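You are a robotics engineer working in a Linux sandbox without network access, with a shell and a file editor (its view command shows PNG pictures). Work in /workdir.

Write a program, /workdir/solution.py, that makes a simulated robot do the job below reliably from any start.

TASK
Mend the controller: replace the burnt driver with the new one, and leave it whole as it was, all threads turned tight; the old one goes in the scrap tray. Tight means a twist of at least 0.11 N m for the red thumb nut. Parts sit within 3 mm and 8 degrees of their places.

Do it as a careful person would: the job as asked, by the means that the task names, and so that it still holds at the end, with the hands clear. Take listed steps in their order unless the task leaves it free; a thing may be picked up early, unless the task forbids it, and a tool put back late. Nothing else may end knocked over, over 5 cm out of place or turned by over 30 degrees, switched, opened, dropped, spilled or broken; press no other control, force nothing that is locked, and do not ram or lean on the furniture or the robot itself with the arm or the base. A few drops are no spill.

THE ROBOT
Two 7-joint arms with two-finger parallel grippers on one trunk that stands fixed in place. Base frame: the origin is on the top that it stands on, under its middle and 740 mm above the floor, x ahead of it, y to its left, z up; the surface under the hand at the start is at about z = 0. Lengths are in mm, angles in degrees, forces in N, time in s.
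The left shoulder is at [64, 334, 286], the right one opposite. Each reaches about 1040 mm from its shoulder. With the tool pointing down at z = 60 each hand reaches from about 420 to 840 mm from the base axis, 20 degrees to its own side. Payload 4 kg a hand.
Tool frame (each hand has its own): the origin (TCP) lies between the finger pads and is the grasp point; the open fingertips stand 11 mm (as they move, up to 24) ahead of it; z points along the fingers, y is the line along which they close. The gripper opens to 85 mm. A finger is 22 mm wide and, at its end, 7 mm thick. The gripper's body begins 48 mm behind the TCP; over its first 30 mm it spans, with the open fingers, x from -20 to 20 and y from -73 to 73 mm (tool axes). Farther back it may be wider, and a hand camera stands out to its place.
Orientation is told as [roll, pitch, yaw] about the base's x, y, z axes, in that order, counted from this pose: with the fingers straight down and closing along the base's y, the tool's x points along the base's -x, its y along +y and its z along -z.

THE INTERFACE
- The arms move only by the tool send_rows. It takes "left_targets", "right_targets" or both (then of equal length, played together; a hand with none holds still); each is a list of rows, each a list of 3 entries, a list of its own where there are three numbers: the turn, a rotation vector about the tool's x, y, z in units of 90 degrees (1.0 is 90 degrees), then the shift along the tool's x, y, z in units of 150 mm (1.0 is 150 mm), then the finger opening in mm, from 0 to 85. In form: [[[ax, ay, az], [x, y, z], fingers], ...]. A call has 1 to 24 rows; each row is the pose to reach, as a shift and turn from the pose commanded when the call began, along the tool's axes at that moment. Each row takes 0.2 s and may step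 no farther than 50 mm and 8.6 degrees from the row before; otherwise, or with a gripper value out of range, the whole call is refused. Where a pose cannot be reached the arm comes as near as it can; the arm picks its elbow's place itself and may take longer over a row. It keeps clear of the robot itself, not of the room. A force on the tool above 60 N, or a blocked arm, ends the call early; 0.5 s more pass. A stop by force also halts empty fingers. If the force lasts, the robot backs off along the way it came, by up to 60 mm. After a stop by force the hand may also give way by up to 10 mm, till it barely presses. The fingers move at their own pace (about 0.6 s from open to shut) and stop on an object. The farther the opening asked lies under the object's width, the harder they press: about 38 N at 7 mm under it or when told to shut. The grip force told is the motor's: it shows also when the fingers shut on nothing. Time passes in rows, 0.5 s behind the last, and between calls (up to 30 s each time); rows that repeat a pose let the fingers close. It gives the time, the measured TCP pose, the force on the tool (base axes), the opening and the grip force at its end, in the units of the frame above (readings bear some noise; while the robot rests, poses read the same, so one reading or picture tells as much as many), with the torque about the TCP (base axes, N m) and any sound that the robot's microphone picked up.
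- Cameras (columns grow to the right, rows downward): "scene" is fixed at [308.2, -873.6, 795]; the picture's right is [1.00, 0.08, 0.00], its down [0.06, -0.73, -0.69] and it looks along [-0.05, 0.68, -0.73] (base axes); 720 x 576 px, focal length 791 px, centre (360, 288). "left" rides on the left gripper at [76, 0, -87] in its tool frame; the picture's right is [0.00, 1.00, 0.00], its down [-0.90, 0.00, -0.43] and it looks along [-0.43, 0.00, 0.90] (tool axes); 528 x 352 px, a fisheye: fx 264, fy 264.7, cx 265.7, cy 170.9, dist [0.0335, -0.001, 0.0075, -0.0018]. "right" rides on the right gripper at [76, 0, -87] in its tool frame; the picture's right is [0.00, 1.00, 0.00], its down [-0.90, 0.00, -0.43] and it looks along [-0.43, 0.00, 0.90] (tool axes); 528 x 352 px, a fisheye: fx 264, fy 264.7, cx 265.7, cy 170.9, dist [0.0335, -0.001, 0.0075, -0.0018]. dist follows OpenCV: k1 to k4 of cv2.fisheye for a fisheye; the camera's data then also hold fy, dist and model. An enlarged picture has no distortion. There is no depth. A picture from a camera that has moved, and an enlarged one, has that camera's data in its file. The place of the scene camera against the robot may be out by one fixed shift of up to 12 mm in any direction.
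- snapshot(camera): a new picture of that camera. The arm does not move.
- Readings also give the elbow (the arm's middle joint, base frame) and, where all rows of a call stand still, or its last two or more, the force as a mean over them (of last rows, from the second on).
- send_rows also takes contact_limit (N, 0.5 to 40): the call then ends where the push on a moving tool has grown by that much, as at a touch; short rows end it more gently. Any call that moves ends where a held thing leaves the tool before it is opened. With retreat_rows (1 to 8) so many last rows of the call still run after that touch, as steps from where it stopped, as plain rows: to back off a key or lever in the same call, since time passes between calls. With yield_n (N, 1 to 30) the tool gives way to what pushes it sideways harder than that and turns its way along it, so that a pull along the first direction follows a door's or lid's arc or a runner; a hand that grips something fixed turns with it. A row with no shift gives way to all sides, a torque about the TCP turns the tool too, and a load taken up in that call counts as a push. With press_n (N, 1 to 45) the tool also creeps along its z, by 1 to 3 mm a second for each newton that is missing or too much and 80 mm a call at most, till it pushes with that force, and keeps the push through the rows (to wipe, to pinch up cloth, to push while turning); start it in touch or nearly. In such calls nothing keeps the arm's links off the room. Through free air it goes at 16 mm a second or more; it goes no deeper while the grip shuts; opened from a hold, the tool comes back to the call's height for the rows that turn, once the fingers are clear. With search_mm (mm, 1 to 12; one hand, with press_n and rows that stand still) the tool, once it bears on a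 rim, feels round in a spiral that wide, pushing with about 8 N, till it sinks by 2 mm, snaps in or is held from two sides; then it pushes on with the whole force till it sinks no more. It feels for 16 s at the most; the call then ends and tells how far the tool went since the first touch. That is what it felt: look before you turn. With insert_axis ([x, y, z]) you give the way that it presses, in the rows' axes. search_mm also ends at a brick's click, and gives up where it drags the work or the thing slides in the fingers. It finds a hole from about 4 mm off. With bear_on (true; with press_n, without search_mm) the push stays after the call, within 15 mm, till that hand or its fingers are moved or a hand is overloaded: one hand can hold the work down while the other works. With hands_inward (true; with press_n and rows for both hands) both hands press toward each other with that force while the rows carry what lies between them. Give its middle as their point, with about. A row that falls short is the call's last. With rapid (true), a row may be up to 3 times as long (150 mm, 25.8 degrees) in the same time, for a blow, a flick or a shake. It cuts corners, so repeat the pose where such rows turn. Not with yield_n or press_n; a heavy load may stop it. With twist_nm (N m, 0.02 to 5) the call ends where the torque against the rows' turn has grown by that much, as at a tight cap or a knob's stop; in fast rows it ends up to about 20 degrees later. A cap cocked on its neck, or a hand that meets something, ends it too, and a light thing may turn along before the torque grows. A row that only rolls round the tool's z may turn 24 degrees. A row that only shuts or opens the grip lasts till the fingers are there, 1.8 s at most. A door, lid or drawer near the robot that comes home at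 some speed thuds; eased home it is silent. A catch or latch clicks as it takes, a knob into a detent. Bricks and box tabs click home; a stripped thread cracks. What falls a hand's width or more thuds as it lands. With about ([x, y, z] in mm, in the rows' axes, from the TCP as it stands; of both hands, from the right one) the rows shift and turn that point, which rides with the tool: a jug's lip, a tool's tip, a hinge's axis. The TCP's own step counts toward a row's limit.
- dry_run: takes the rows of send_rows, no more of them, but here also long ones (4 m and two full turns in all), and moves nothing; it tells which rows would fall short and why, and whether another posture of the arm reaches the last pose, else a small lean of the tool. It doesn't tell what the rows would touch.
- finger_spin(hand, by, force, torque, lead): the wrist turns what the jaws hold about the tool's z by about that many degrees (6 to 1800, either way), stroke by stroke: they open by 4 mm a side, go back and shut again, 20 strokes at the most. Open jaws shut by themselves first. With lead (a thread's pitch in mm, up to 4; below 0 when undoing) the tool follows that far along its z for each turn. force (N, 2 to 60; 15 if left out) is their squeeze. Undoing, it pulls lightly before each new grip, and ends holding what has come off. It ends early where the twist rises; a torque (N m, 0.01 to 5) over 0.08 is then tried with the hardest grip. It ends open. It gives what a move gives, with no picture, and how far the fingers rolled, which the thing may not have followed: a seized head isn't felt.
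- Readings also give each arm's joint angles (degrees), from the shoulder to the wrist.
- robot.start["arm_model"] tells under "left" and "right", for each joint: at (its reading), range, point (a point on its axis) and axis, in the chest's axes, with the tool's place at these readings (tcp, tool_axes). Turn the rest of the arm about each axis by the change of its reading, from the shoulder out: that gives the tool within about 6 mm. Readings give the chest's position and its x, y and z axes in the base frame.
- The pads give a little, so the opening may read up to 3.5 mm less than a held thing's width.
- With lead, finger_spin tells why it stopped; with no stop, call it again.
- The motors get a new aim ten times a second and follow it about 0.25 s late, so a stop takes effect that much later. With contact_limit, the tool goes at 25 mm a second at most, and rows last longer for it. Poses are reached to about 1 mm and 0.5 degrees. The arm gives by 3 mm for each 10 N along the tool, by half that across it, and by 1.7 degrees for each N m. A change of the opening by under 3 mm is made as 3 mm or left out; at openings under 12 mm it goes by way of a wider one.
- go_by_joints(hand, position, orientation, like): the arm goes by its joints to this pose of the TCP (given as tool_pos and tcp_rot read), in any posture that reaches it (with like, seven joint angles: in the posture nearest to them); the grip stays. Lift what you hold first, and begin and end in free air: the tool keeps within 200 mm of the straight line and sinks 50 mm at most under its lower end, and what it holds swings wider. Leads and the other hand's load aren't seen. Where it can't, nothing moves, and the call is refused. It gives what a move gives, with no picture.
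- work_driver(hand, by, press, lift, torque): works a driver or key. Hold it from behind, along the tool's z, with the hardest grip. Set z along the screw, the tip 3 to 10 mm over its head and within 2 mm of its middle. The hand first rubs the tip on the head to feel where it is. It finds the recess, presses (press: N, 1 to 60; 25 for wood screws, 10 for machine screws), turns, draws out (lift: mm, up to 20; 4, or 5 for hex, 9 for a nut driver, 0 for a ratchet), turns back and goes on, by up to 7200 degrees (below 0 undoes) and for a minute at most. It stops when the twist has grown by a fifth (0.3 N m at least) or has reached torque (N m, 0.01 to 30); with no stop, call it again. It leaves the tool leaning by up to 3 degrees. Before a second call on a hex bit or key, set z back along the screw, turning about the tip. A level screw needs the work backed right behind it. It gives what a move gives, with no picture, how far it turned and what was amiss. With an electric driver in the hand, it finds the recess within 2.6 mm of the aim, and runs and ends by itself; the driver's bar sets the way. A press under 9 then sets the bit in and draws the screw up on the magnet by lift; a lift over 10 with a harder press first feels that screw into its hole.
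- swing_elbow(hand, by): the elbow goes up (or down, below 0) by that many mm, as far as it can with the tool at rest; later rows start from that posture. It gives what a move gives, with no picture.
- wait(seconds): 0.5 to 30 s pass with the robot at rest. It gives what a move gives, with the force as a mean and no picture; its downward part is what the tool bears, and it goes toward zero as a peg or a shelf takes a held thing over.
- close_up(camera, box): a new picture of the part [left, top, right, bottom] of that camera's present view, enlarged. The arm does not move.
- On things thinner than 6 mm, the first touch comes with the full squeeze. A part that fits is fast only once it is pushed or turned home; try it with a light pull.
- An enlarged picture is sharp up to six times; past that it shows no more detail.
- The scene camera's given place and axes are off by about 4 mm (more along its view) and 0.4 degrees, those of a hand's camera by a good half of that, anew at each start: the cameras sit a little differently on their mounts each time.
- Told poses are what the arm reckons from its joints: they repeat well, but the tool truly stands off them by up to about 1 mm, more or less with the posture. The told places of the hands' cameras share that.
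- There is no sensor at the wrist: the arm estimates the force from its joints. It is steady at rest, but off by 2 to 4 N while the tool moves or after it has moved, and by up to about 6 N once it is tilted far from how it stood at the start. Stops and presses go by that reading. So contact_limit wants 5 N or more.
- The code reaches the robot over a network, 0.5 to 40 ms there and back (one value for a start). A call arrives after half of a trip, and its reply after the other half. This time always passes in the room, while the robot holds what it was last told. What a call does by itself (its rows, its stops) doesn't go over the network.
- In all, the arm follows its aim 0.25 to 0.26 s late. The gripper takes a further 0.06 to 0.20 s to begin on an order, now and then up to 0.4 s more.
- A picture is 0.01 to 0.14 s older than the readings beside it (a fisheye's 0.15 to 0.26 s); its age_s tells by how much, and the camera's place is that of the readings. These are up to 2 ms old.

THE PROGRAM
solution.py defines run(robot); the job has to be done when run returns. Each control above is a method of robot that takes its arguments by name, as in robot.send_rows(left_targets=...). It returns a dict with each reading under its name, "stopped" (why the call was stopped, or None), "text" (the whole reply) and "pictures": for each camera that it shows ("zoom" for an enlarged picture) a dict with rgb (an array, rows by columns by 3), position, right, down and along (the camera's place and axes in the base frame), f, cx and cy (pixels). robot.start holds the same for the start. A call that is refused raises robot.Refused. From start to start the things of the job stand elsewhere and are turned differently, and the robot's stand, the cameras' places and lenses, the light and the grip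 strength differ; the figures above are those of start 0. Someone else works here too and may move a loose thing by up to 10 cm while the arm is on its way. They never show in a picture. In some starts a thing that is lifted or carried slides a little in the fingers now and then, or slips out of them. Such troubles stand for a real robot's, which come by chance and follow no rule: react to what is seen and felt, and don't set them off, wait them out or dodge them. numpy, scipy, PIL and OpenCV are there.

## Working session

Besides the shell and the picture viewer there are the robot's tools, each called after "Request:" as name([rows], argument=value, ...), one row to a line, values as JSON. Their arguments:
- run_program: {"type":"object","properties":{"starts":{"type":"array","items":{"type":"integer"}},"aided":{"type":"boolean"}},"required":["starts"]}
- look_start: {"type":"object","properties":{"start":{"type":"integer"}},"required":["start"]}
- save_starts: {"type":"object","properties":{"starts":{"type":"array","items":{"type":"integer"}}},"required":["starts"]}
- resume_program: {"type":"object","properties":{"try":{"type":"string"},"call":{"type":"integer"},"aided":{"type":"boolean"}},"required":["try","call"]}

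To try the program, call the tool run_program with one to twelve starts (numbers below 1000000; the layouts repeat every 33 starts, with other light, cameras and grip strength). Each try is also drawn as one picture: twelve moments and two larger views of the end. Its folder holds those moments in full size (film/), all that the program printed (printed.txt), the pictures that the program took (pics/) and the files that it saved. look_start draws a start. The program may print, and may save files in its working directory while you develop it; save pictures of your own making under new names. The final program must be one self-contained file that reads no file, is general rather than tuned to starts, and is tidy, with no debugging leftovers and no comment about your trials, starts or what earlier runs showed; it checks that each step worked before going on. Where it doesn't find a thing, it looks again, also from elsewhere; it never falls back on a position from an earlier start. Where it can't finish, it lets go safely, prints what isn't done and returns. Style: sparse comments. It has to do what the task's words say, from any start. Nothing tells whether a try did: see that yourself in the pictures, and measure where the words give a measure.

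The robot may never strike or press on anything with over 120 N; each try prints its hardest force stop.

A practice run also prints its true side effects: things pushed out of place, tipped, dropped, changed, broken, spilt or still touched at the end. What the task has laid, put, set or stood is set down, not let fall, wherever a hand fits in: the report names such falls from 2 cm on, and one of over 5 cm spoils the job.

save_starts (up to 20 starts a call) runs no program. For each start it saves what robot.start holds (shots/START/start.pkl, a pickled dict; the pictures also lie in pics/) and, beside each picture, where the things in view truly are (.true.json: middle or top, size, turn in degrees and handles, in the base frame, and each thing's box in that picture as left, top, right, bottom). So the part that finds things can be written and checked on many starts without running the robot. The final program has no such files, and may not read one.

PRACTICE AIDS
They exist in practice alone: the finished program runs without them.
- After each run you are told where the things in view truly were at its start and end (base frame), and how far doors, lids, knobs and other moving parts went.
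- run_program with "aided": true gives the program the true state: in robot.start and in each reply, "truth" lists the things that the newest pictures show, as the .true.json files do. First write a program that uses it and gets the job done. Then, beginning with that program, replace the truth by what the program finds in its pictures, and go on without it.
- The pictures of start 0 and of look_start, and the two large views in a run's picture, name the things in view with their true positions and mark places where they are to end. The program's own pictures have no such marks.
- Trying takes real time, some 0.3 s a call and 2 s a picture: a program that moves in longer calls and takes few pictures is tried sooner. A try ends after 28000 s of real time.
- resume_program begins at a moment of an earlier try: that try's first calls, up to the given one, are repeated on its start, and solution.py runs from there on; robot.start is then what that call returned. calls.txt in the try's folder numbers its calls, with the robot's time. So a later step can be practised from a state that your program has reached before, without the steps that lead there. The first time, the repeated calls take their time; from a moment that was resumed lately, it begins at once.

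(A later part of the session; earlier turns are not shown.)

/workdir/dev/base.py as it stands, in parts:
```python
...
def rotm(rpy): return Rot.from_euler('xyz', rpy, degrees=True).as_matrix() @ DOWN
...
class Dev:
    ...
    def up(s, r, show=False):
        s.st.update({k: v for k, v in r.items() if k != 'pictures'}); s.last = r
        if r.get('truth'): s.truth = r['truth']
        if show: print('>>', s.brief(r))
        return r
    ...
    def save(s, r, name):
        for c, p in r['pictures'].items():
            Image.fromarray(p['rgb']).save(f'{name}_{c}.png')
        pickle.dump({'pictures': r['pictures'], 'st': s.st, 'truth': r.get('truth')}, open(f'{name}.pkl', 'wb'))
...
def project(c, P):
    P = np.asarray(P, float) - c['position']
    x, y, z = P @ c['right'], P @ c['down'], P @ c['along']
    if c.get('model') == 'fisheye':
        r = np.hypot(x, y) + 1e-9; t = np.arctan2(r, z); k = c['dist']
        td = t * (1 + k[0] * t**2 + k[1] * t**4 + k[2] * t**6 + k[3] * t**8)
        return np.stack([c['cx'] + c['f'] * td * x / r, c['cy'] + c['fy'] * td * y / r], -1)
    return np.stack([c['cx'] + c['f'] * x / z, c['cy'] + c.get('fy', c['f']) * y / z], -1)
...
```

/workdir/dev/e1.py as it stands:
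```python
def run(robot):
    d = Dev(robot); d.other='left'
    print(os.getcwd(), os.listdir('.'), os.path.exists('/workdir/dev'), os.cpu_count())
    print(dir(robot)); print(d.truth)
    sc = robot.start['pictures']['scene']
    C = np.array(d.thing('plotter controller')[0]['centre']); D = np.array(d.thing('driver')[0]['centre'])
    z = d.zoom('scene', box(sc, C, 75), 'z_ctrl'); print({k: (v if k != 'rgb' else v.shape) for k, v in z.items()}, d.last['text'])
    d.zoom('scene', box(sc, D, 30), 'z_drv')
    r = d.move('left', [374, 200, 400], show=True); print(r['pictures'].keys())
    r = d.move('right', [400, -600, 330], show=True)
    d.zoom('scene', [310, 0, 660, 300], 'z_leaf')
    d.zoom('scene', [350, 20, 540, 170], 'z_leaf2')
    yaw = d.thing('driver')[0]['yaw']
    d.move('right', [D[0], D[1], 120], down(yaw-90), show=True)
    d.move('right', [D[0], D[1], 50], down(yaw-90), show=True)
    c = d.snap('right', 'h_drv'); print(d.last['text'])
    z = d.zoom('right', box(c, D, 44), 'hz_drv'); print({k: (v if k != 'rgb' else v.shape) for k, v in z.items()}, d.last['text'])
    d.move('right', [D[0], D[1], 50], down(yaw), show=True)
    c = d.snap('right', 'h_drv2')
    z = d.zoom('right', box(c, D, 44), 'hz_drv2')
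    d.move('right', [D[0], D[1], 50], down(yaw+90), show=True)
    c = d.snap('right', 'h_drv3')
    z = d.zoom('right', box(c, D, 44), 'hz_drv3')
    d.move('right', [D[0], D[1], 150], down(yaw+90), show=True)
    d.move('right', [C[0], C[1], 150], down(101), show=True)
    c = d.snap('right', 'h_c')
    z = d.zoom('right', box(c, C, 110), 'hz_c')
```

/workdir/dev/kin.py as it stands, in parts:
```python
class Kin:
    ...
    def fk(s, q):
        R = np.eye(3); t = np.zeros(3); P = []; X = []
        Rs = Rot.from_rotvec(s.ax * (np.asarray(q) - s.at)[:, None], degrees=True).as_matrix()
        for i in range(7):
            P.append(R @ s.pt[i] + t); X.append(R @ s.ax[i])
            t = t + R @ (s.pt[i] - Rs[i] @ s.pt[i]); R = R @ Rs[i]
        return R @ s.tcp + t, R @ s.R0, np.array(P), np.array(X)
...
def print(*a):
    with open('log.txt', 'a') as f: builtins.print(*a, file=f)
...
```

```bash
cd /workdir
mkdir -p src; cat > dev/grid.py <<'E'
import pickle, sys, numpy as np, cv2
sys.path.insert(0,'/workdir/dev')
from base import *
def load(f):
    d=pickle.load(open(f,'rb')); return list(d['pictures'].values())[0], d['st'], d['truth']
def rect(c, O, U, V, ur, vr, s, step=5, shift=np.zeros(3)):
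    c=dict(c); c['position']=c['position']+shift
    u=np.arange(ur[0],ur[1],1/s); v=np.arange(vr[0],vr[1],1/s)
    P=np.asarray(O,float)+u[None,:,None]*np.asarray(U)+v[:,None,None]*np.asarray(V)
    m=(project(c,P)-.5).astype(np.float32); im=cv2.remap(c['rgb'],m[...,0],m[...,1],cv2.INTER_LINEAR)
    im=(255*(im/255.)**.7).astype(np.uint8); o=im.copy()
    for a in range(int(np.ceil(ur[0]/step))*step,int(ur[1]),step):
        x=int(round((a-ur[0])*s)); cv2.line(o,(x,0),(x,len(v)),(0,255,255),1); 
    for a in range(int(np.ceil(vr[0]/step))*step,int(vr[1]),step):
        y=int(round((a-vr[0])*s)); cv2.line(o,(0,y),(len(u),y),(0,255,255),1); 
    im=cv2.addWeighted(im,.7,o,.3,0)
    for a in range(int(np.ceil(ur[0]/step))*step,int(ur[1]),step): cv2.putText(im,str(a),(int((a-ur[0])*s)+1,10),0,.35,(255,0,0),1)
    for a in range(int(np.ceil(vr[0]/step))*step,int(vr[1]),step): cv2.putText(im,str(a),(0,int((a-vr[0])*s)-1),0,.35,(255,0,0),1)
    return im
E
python3 - <<'E'
import sys; sys.path.insert(0,'dev')
from grid import *
ims=[]
for s,h in ((25,'right'),(27,'right'),(9,'left')):
    c,st,_=load(f'runs/011_start{s}/f2.pkl'); p=np.array(st[h+'_tool_pos']); R=rotm(st[h+'_tcp_rot'])
    print(R.T@(c['position']-p), (np.array([c['right'],c['down'],c['along']])@R).round(4).tolist(), c['f'],c['cx'],c['cy'])
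    ims.append(rect(c,p+11*R[:,0],R[:,1],R[:,2],(-22,22),(-22,32),11))
Image.fromarray(np.hstack(ims)).save('pics/a.jpg',quality=92)
for s in (0,1,2,3,4):
    d=pickle.load(open(f'shots/{s}/start.pkl','rb'))
    for h in ('left','right'):
        c=d['pictures'][h]; R=rotm(d[h+'_tcp_rot']); print((R.T@(c['position']-d[h+'_tool_pos'])).round(1),(c['along']@R).round(3),c['f'],c['fy'],c['cx'],c['cy'],c['dist'])
E
```

```text
[ 76.11571767   1.75402811 -86.23190192] [[-0.0077, 1.0001, 0.0022], [-0.9021, -0.006, -0.4314], [-0.4313, -0.0053, 0.9022]] 1320.1 262.2 4.8
[ 76.51617134  -0.72470999 -86.13367703] [[0.0003, 1.0, 0.0007], [-0.9022, 0.0005, -0.4314], [-0.4314, -0.0005, 0.9022]] 1320.1 262.2 4.8
[ 75.83212637  -0.30310372 -85.9354219 ] [[0.0004, 1.0, 0.0024], [-0.903, 0.0014, -0.4295], [-0.4295, -0.002, 0.903]] 1320.1 262.2 4.8
[ 75.4   0.5 -86.4] [-0.431  0.002  0.903] 264.0 264.7 265.7 170.9 [ 0.0335 -0.001   0.0075 -0.0018]
[ 74.9  -0.8 -86.5] [-0.43   0.001  0.903] 264.0 264.7 265.7 170.9 [ 0.0335 -0.001   0.0075 -0.0018]
[ 75.4  -0.6 -86.5] [-0.429  0.     0.903] 264.0 264.7 265.7 170.9 [ 0.0335 -0.001   0.0075 -0.0018]
[ 76.5  -0.9 -86.3] [-0.429  0.001  0.903] 264.0 264.7 265.7 170.9 [ 0.0335 -0.001   0.0075 -0.0018]
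[ 76.2   0.  -86.6] [-0.431  0.001  0.902] 264.0 264.7 265.7 170.9 [ 0.0335 -0.001   0.0075 -0.0018]
[ 75.9   1.2 -85.9] [-0.431  0.     0.903] 264.0 264.7 265.7 170.9 [ 0.0335 -0.001   0.0075 -0.0018]
[ 76.2   0.2 -86.8] [-0.43  -0.     0.903] 264.0 264.7 265.7 170.9 [ 0.0335 -0.001   0.0075 -0.0018]
[ 75.6   1.1 -86.1] [-0.43   0.001  0.903] 264.0 264.7 265.7 170.9 [ 0.0335 -0.001   0.0075 -0.0018]
[ 76.1   0.2 -86.6] [-0.43  -0.     0.903] 264.0 264.7 265.7 170.9 [ 0.0335 -0.001   0.0075 -0.0018]
[ 75.2   0.8 -86.3] [-0.431  0.001  0.902] 264.0 264.7 265.7 170.9 [ 0.0335 -0.001   0.0075 -0.0018]
```

View /workdir/pics/a.jpg

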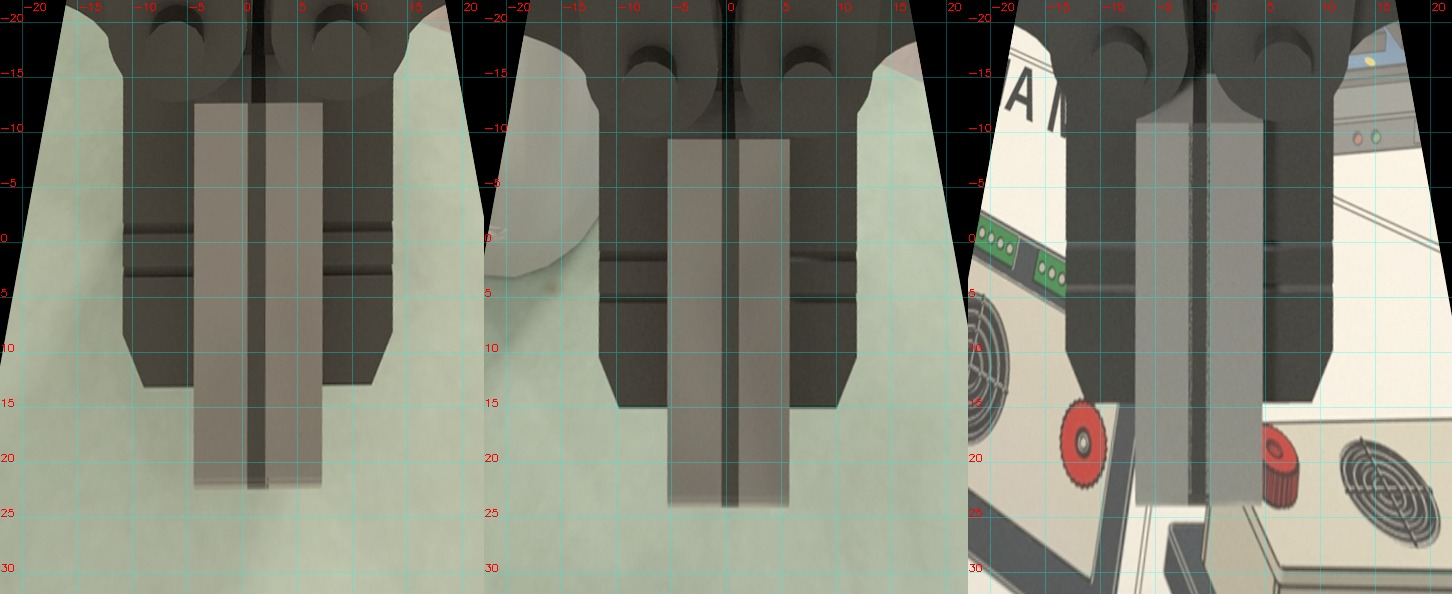

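```bash
cd /workdir; python3 - <<'E'
import sys; sys.path.insert(0,'dev')
from grid import *
def Rz(a): return Rot.from_euler('z', a, degrees=True).as_matrix()
def cal(f,h='right'):
    c,st,_=load(f); R=rotm(st[h+'_tcp_rot']); c=dict(c); c['position']=c['position']+R@[-0.6,-1.1,2.3]; return c
def ray(c,u): return (u[0]-c['cx'])/c['f']*c['right']+(u[1]-c['cy'])/c['f']*c['down']+c['along']
def tri(*a):
    A=0;b=0
    for c,u in a:
        r=ray(c,u); r/=np.linalg.norm(r); M=np.eye(3)-np.outer(r,r); A=A+M; b=b+M@c['position']
    return np.linalg.solve(A,b)
C=np.array([251,198,0.]); R=Rz(-134)
c1=cal('runs/006_start25/hz_open1.pkl'); c2=cal('runs/006_start25/hz_open2.pkl'); c3=cal('runs/009_start25/a5.pkl'); c4=cal('runs/009_start25/a1.pkl'); c5=cal('runs/006_start25/hz_hood.pkl')
o1=np.array([528,528]);o2=np.array([1056,528])
for n,a,b in (('dot',(633,674),(1410,855.5)),('dot',(926,591.5),(1229.5,857)),('dot',(685.5,657.5),(1376,855.5)),('cap',(1015.5,659.5),(1181.5,817.5)),('stud',(1047,789),(1146,830))):
    print(n,(R.T@(tri((c1,a-o1),(c2,b-o2))-C)).round(1))
ims=[rect(c2,C+[0,0,z],-R[:,0],R[:,1],(-84,84),(-46,50),5.5,10) for z in (13,19)]
a=np.hstack(ims)
b=[rect(c3,C+[0,0,29],-R[:,0],R[:,1],(-21,21),(-24,24),11),rect(c4,C+[0,0,31],-R[:,0],R[:,1],(-21,21),(-24,24),11),rect(c5,C+[0,0,56],-R[:,0],R[:,1],(-84,84),(-48,48),5.5,10)]
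Image.fromarray(np.vstack([a,np.hstack(b)])).save('pics/a.jpg',quality=92)
E
```

```text
dot [-39.7  36.5  23.5]
dot [40.1 37.  22.9]
dot [-24.8  36.8  22.8]
cap [57.1 14.6 27.7]
stud [57.5  0.7 62.8]
```

View /workdir/pics/a.jpg

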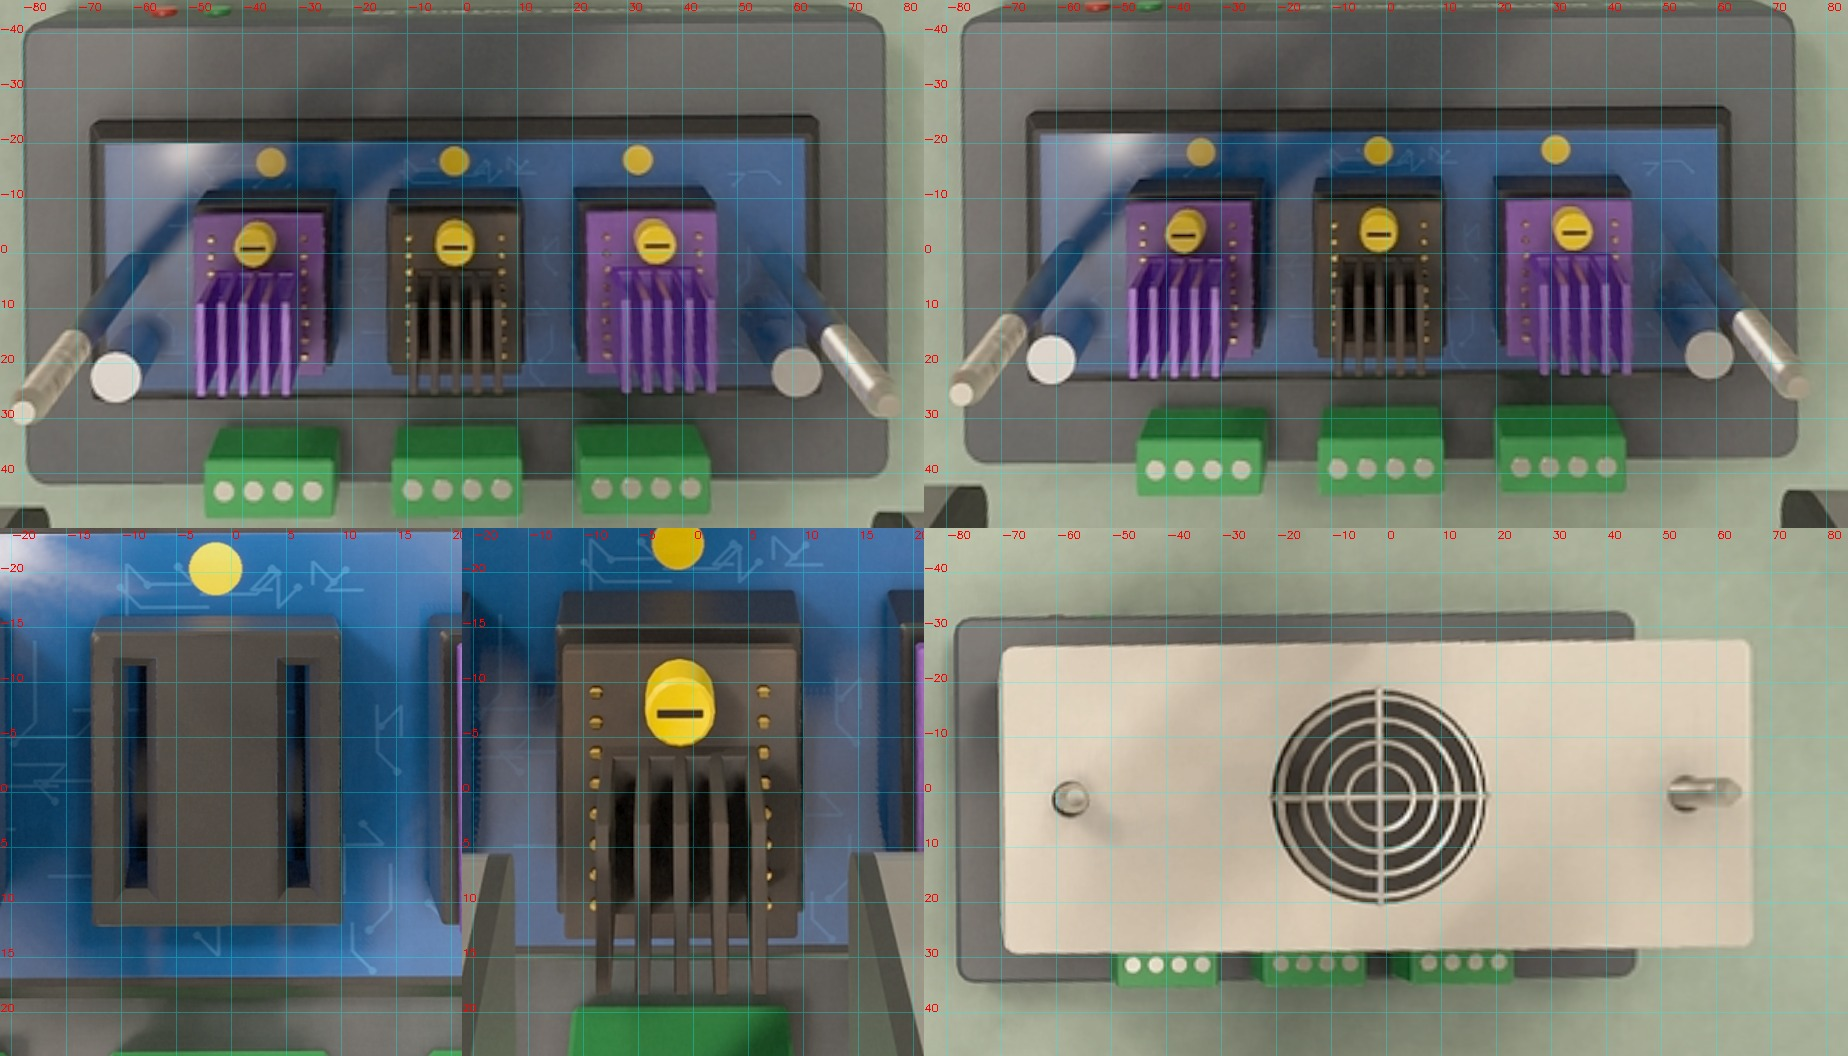

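```bash
cd /workdir
python3 - <<'E'
import sys; sys.path.insert(0,'dev')
from grid import *
exec(open('dev/kin.py').read().split('import builtins')[0])
S={s:pickle.load(open(f'shots/{s}/start.pkl','rb')) for s in (0,1,4,5,7,8,10,13,14,15,16,18,9,2,17,29)}
cam=lambda s:S[s]['pictures']['scene']
def ray(c,u): return (u[0]-c['cx'])/c['f']*c['right']+(u[1]-c['cy'])/c['f']*c['down']+c['along']
def y0(s,u):
    c=cam(s); r=ray(c,u); return (c['position']-r*c['position'][1]/r[1]).round()
def z0(s,u,z=0):
    c=cam(s); r=ray(c,u); return (c['position']+r*(z-c['position'][2])/r[2]).round()
print('pole',y0(10,(527,304)),y0(10,(625,0)),y0(1,(240,292)),y0(1,(147,0)),y0(16,(245,170)),y0(16,(178,0)), 'plate',y0(10,(465,322)),y0(10,(598,278)),y0(10,(572,274)),'ring',y0(14,(60,215)),'head',y0(14,(130,55)))
for s,pts,C,yaw in ((18,[(341,268),(526,377),(613,335)],(419,-28),-56),(9,[(181,432),(320,261),(83,388)],(451,-126),-45)):
    R=Rot.from_euler('z',yaw,degrees=True).as_matrix()
    print([(R.T@(z0(s,u)-[*C,0])).round() for u in pts])
print('table',[z0(9,u) for u in ((281,116),(585,219),(408,575))],[z0(13,u) for u in ((45,209),(342,68),(715,365))],[z0(1,u) for u in ((310,127),(598,228),(0,290))])
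ims=[]
for s in (15,18,10,7,5,29):
    d=S[s]; c=cam(s); im=c['rgb'].copy()
    sph=[]
    for h in ('left','right'):
        K=Kin(d,h); p,R,P,X=K.fk(d[h+'_joint angles']); o=85
        def cap(a,b,r,n): sph.extend((np.array(a)+(np.array(b)-a)*t,r) for t in np.linspace(0,1,n))
        cap([*P[0][:2],40],P[1],50,4); cap(P[1],P[3],60,5); cap(P[3],P[5],52,5); cap(P[5],p-130*R[:,2],42,4)
        for x,y,z,r in [(0,0,-110,42),(0,0,-75,38),(0,o/2+16,-35,18),(0,42,-62,24),(0,o/2+6,0,13),(82,0,-98,24),(55,25,-165,32),(-52,0,-105,24)]:
            for sg in (1,-1): sph.append((p+R@[x,sg*y,z],r))
    for P,r in sph:
        z=(P-c['position'])@c['along']
        if z>100: cv2.circle(im,tuple(project(c,P).astype(int)),int(r*c['f']/z),(255,255,0),1)
    ims.append(cv2.resize(im,(600,480),interpolation=cv2.INTER_AREA))
Image.fromarray(np.vstack([np.hstack(ims[:3]),np.hstack(ims[3:])])).save('pics/a.jpg',quality=92)
E
```

```text
pole [ -5.  -0. 110.] [-73.   0. 451.] [-14.   0. 121.] [-113.    0.  518.] [-30.   0. 136.] [-99.   0. 481.] plate [ 92.   0. 127.] [-128.    0.   98.] [-76.  -0. 125.] ring [-152.    0.  725.] head [-100.    0.  782.]
[array([-226.,  -90.,    0.]), array([195., -81.,   0.]), array([194., 105.,   0.])]
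[array([-192.,  -83.,    0.]), array([227., -87.,   0.]), array([-199.,  105.,    0.])]
table [array([1017., -383.,    0.]), array([ 509., -869.,    0.]), array([ -56., -306.,    0.])] [array([-49., 771.,  -0.]), array([661., 774.,   0.]), array([ 646., -205.,    0.])] [array([-410.,  644.,    0.]), array([285., 641.,   0.]), array([-459., -129.,    0.])]
```

View /workdir/pics/a.jpg

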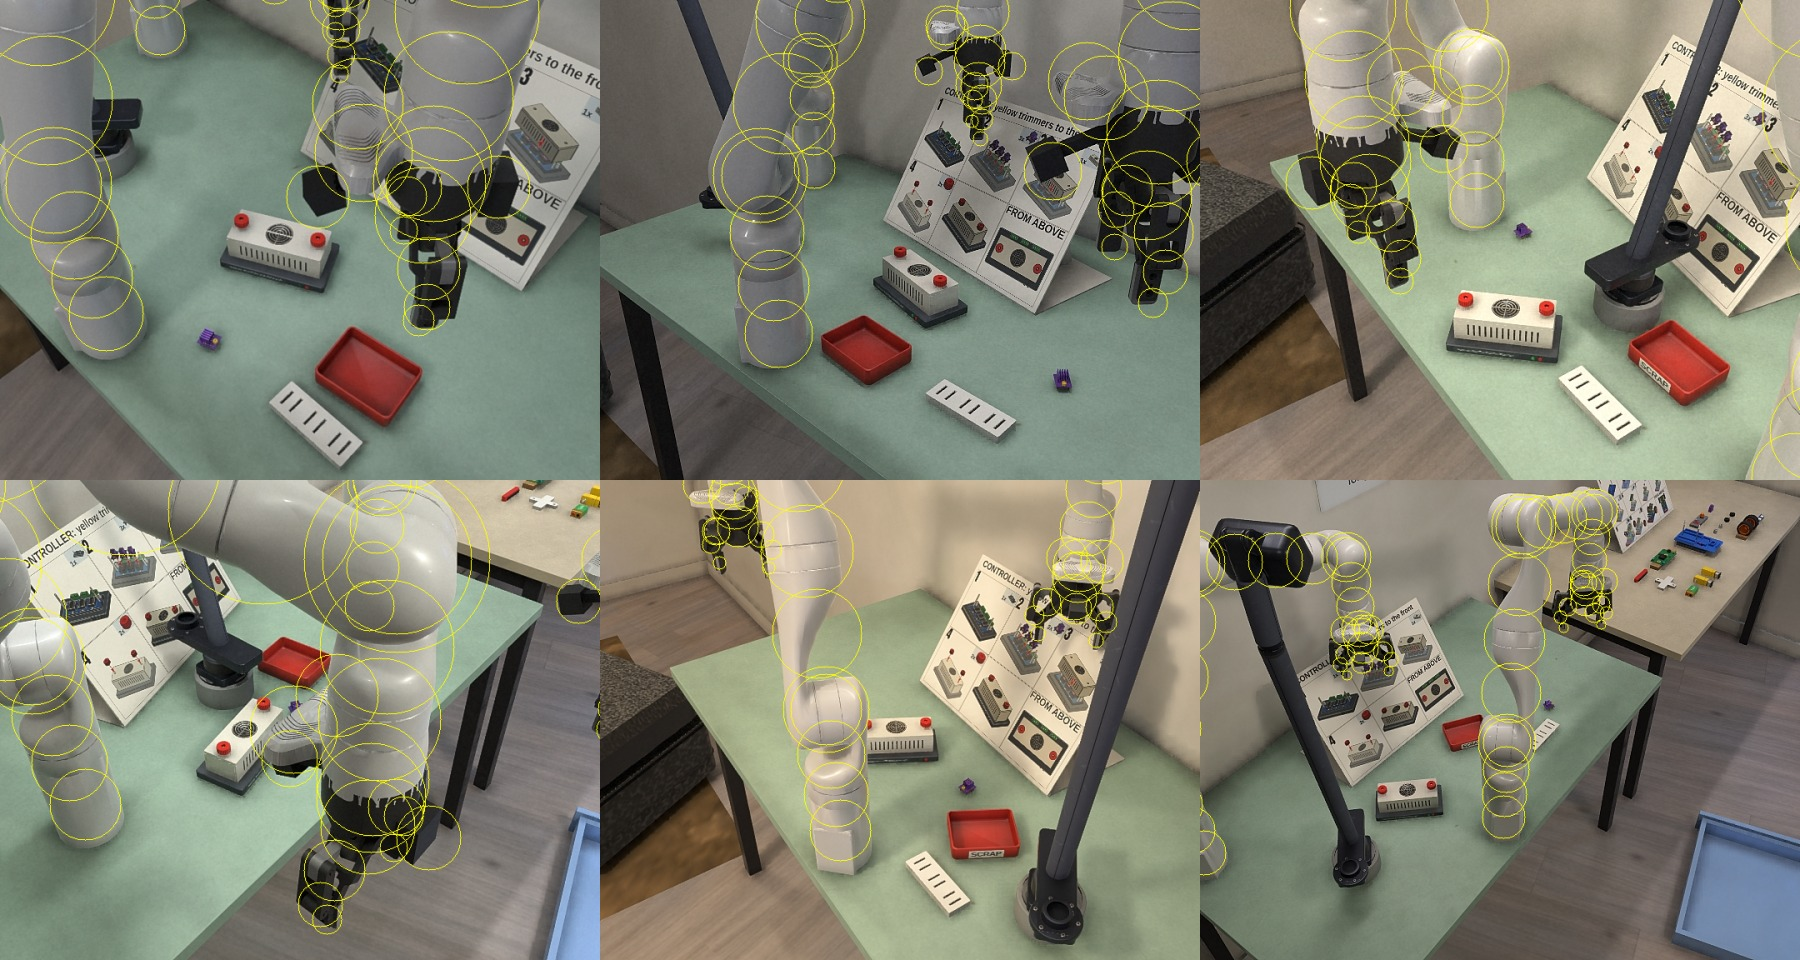

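```bash
cd /workdir && ls && wc -l dev/*.py && ls runs
```

```text
dev
pics
runs
shots
solution.py
src
start0
   62 dev/base.py
   27 dev/e1.py
   24 dev/e2.py
   56 dev/e3.py
   24 dev/e4.py
   30 dev/e5.py
   17 dev/e6.py
   28 dev/e7.py
   17 dev/e8.py
   19 dev/grid.py
   43 dev/kin.py
   12 dev/mont.py
   19 dev/survey.py
  378 total
002_start1
004_start0
005_start0
006_start25
007_start25
007_start27
007_start4
008_start25
009_start25
010_start27
011_start13
011_start15
011_start22
011_start25
011_start27
011_start9
012_start25
013_start25
```

```bash
cd /workdir && cat dev/base.py dev/kin.py dev/grid.py dev/mont.py
```

```text
import numpy as np, cv2, pickle, os, time
from scipy.spatial.transform import Rotation as Rot
from PIL import Image

DOWN = np.diag([-1.0, 1.0, -1.0])
def rotm(rpy): return Rot.from_euler('xyz', rpy, degrees=True).as_matrix() @ DOWN
def rpy_of(R): return Rot.from_matrix(R @ DOWN).as_euler('xyz', degrees=True)
def down(yaw): return rotm([0, 0, yaw])

class Dev:
    def __init__(s, robot):
        s.r = robot; s.st = dict(robot.start); s.n = 0
        s.grip = {'left': 85, 'right': 85}
        s.truth = robot.start.get('truth')
    def up(s, r, show=False):
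        s.st.update({k: v for k, v in r.items() if k != 'pictures'}); s.last = r
        if r.get('truth'): s.truth = r['truth']
        if show: print('>>', s.brief(r))
        return r
    def brief(s, r):
        return ' | '.join(l for l in r['text'].split('\n') if not l.startswith(('chest', s.other + '_')))
    other = 'none'
    def pose(s, h): return np.array(s.st[h + '_tool_pos']), rotm(s.st[h + '_tcp_rot'])
    def move(s, h, p=None, R=None, g=None, step=40, astep=8, show=False, hold=0, **kw):
        p0, R0 = s.pose(h)
        p = p0 if p is None else np.array(p, float); R = R0 if R is None else R
        if g is not None: s.grip[h] = g
        d = R0.T @ (p - p0); w = Rot.from_matrix(R0.T @ R).as_rotvec(degrees=True)
        n = int(max(1, np.ceil(np.linalg.norm(d) / step), np.ceil(np.linalg.norm(w) / astep)))
        m = min(n, 24 - hold)
        rows = [[(w * i / n / 90).tolist(), (d * i / n / 150).tolist(), s.grip[h]] for i in range(1, m + 1)]
        rows += [rows[-1]] * hold
        r = s.up(s.r.send_rows(**{h + '_targets': rows}, **kw), show)
        if m < n and not r['stopped']: return s.move(h, p, R, g, step, astep, show, hold, **kw)
        return r
    def fingers(s, h, g, show=False, n=1):
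        s.grip[h] = g
        return s.up(s.r.send_rows(**{h + '_targets': [[[0, 0, 0], [0, 0, 0], g]] * n}), show)
    def save(s, r, name):
        for c, p in r['pictures'].items():
            Image.fromarray(p['rgb']).save(f'{name}_{c}.png')
        pickle.dump({'pictures': r['pictures'], 'st': s.st, 'truth': r.get('truth')}, open(f'{name}.pkl', 'wb'))
    def snap(s, cam, name):
        r = s.up(s.r.snapshot(camera=cam)); s.save(r, name); return r['pictures'][cam]
    def zoom(s, cam, box, name):
        r = s.up(s.r.close_up(camera=cam, box=[int(b) for b in box])); s.save(r, name); return r['pictures']['zoom']
    def thing(s, name):
        return [t for t in (s.truth['things'] if isinstance(s.truth, dict) else s.truth) if t['name'] == name and 'centre' in t]

def project(c, P):
    P = np.asarray(P, float) - c['position']
    x, y, z = P @ c['right'], P @ c['down'], P @ c['along']
    if c.get('model') == 'fisheye':
        r = np.hypot(x, y) + 1e-9; t = np.arctan2(r, z); k = c['dist']
        td = t * (1 + k[0] * t**2 + k[1] * t**4 + k[2] * t**6 + k[3] * t**8)
        return np.stack([c['cx'] + c['f'] * td * x / r, c['cy'] + c['fy'] * td * y / r], -1)
    return np.stack([c['cx'] + c['f'] * x / z, c['cy'] + c.get('fy', c['f']) * y / z], -1)
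def box(c, P, half):
    u = project(c, P); H, W = c['rgb'].shape[:2]; u = np.clip(u, half, [W - half, H - half]); return [u[0] - half, u[1] - half, u[0] + half, u[1] + half]
def short(r, h):
    return f"t={r['clock']} p={r[h+'_tool_pos']} r={r[h+'_tcp_rot']} F={r[h+'_wrist_force']} T={r[h+'_wrist_torque']} o={r[h+'_opening']} g={r[h+'_finger_force']} q={r[h+'_joint angles']} {r['stopped'] or ''}"
def roll(a, z, g): return [[0, 0, a / 90], [0, 0, z / 150], g]
class Kin:
    def __init__(s, start, h):
        m = start['arm_model'][h]; A = np.array(start['chest axes']); o = np.array(start['chest position'])
        s.at = np.array(m['at']); s.rng = np.array(m['range'])
        s.pt = np.array(m['point']) @ A + o; s.ax = np.array(m['axis']) @ A
        s.ax /= np.linalg.norm(s.ax, axis=1)[:, None]
        s.tcp = np.array(m['tcp']) @ A + o; s.R0 = (np.array(m['tool_axes']) @ A).T
    def fk(s, q):
        R = np.eye(3); t = np.zeros(3); P = []; X = []
        Rs = Rot.from_rotvec(s.ax * (np.asarray(q) - s.at)[:, None], degrees=True).as_matrix()
        for i in range(7):
            P.append(R @ s.pt[i] + t); X.append(R @ s.ax[i])
            t = t + R @ (s.pt[i] - Rs[i] @ s.pt[i]); R = R @ Rs[i]
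        return R @ s.tcp + t, R @ s.R0, np.array(P), np.array(X)
    def ik(s, p, R, q, free=(0,1,2,3,4,5,6)):
        q = np.array(q, float); free = list(free)
        for _ in range(60):
            p1, R1, P, X = s.fk(q)
            e = np.r_[(p - p1) / 1000, Rot.from_matrix(R @ R1.T).as_rotvec()]
            if np.abs(e).max() < 1e-5: break
            J = np.r_[np.cross(X, p1 - P).T / 1000, X.T][:, free]
            dq = np.degrees(J.T @ np.linalg.solve(J @ J.T + 1e-6 * np.eye(6), e))
            q[free] += dq * min(1, 15 / np.abs(dq).max())
        return q
    def up(s, p, yaw):
        p = np.array(p, float); d = p - s.pt[0]; a = np.degrees(np.arctan2(d[1], d[0])); g = np.sign(s.ax[0][2])
        return s.ik(p, down(yaw), [g * a, 35, 0, 100, 0, 45, g * ((yaw - a) % 360 - 180)], (0, 1, 3, 4, 5, 6))
import builtins
def print(*a):
    with open('log.txt', 'a') as f: builtins.print(*a, file=f)
def sh(r, h):
    f = lambda k, n=1: ' '.join(f'{v:.{n}f}' for v in r[h + '_' + k])
    return f"t{r['clock']} p {f('tool_pos')} r {f('tcp_rot')} F {f('wrist_force')} Tz {r[h+'_wrist_torque'][2]} o{r[h+'_opening']} g{r[h+'_finger_force']} {(r['stopped'] or '')[:70]} " + ' '.join(l for l in r['text'].split('\n') if not l.startswith(('left', 'right', 'chest', 'clock', 'stopped')))
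def go(d, h, p, yaw):
    K = Kin(pickle.load(open('/workdir/shots/25/start.pkl', 'rb')), h); q = K.up(p, yaw)
    return d.up(d.r.go_by_joints(hand=h, position=[float(v) for v in p], orientation=[0, 0, (yaw + 180) % 360 - 180], like=q.tolist()))
def tr(d, *names): return [(t['name'][:5], [int(v) for v in t['centre']], int(t['yaw']), t['tilt']) for n in names for t in d.thing(n)]
def Rz(a): return Rot.from_euler('z', a, degrees=True).as_matrix()
def ray(c, u):
    u = np.asarray(u, float); x = (u[..., 0] - c['cx']) / c['f']; y = (u[..., 1] - c['cy']) / c.get('fy', c['f'])
    return x[..., None] * c['right'] + y[..., None] * c['down'] + c['along']
def onplane(c, u, z):
    r = ray(c, u); return c['position'] + r * ((z - c['position'][2]) / r[..., 2])[..., None]
import pickle, sys, numpy as np, cv2
sys.path.insert(0,'/workdir/dev')
from base import *
def load(f):
    d=pickle.load(open(f,'rb')); return list(d['pictures'].values())[0], d['st'], d['truth']
def rect(c, O, U, V, ur, vr, s, step=5, shift=np.zeros(3)):
    c=dict(c); c['position']=c['position']+shift
    u=np.arange(ur[0],ur[1],1/s); v=np.arange(vr[0],vr[1],1/s)
    P=np.asarray(O,float)+u[None,:,None]*np.asarray(U)+v[:,None,None]*np.asarray(V)
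    m=(project(c,P)-.5).astype(np.float32); im=cv2.remap(c['rgb'],m[...,0],m[...,1],cv2.INTER_LINEAR)
    im=(255*(im/255.)**.7).astype(np.uint8); o=im.copy()
    for a in range(int(np.ceil(ur[0]/step))*step,int(ur[1]),step):
        x=int(round((a-ur[0])*s)); cv2.line(o,(x,0),(x,len(v)),(0,255,255),1); 
    for a in range(int(np.ceil(vr[0]/step))*step,int(vr[1]),step):
        y=int(round((a-vr[0])*s)); cv2.line(o,(0,y),(len(u),y),(0,255,255),1); 
    im=cv2.addWeighted(im,.7,o,.3,0)
    for a in range(int(np.ceil(ur[0]/step))*step,int(ur[1]),step): cv2.putText(im,str(a),(int((a-ur[0])*s)+1,10),0,.35,(255,0,0),1)
    for a in range(int(np.ceil(vr[0]/step))*step,int(vr[1]),step): cv2.putText(im,str(a),(0,int((a-vr[0])*s)-1),0,.35,(255,0,0),1)
    return im
import sys, numpy as np
from PIL import Image, ImageDraw
# usage: mont.py out cols width files...
out, cols, w = sys.argv[1], int(sys.argv[2]), int(sys.argv[3])
ims=[]
for f in sys.argv[4:]:
    im=Image.open(f).convert('RGB'); im=im.resize((w,int(im.height*w/im.width)),Image.LANCZOS)
    ImageDraw.Draw(im).text((3,3),'/'.join(f.split('/')[-3:])[-40:],fill=(255,255,0)); ims.append(im)
h=max(i.height for i in ims); rows=-(-len(ims)//cols)
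M=Image.new('RGB',(cols*w,rows*h))
for i,im in enumerate(ims): M.paste(im,(i%cols*w,i//cols*h))
M.save(out,quality=90)
```

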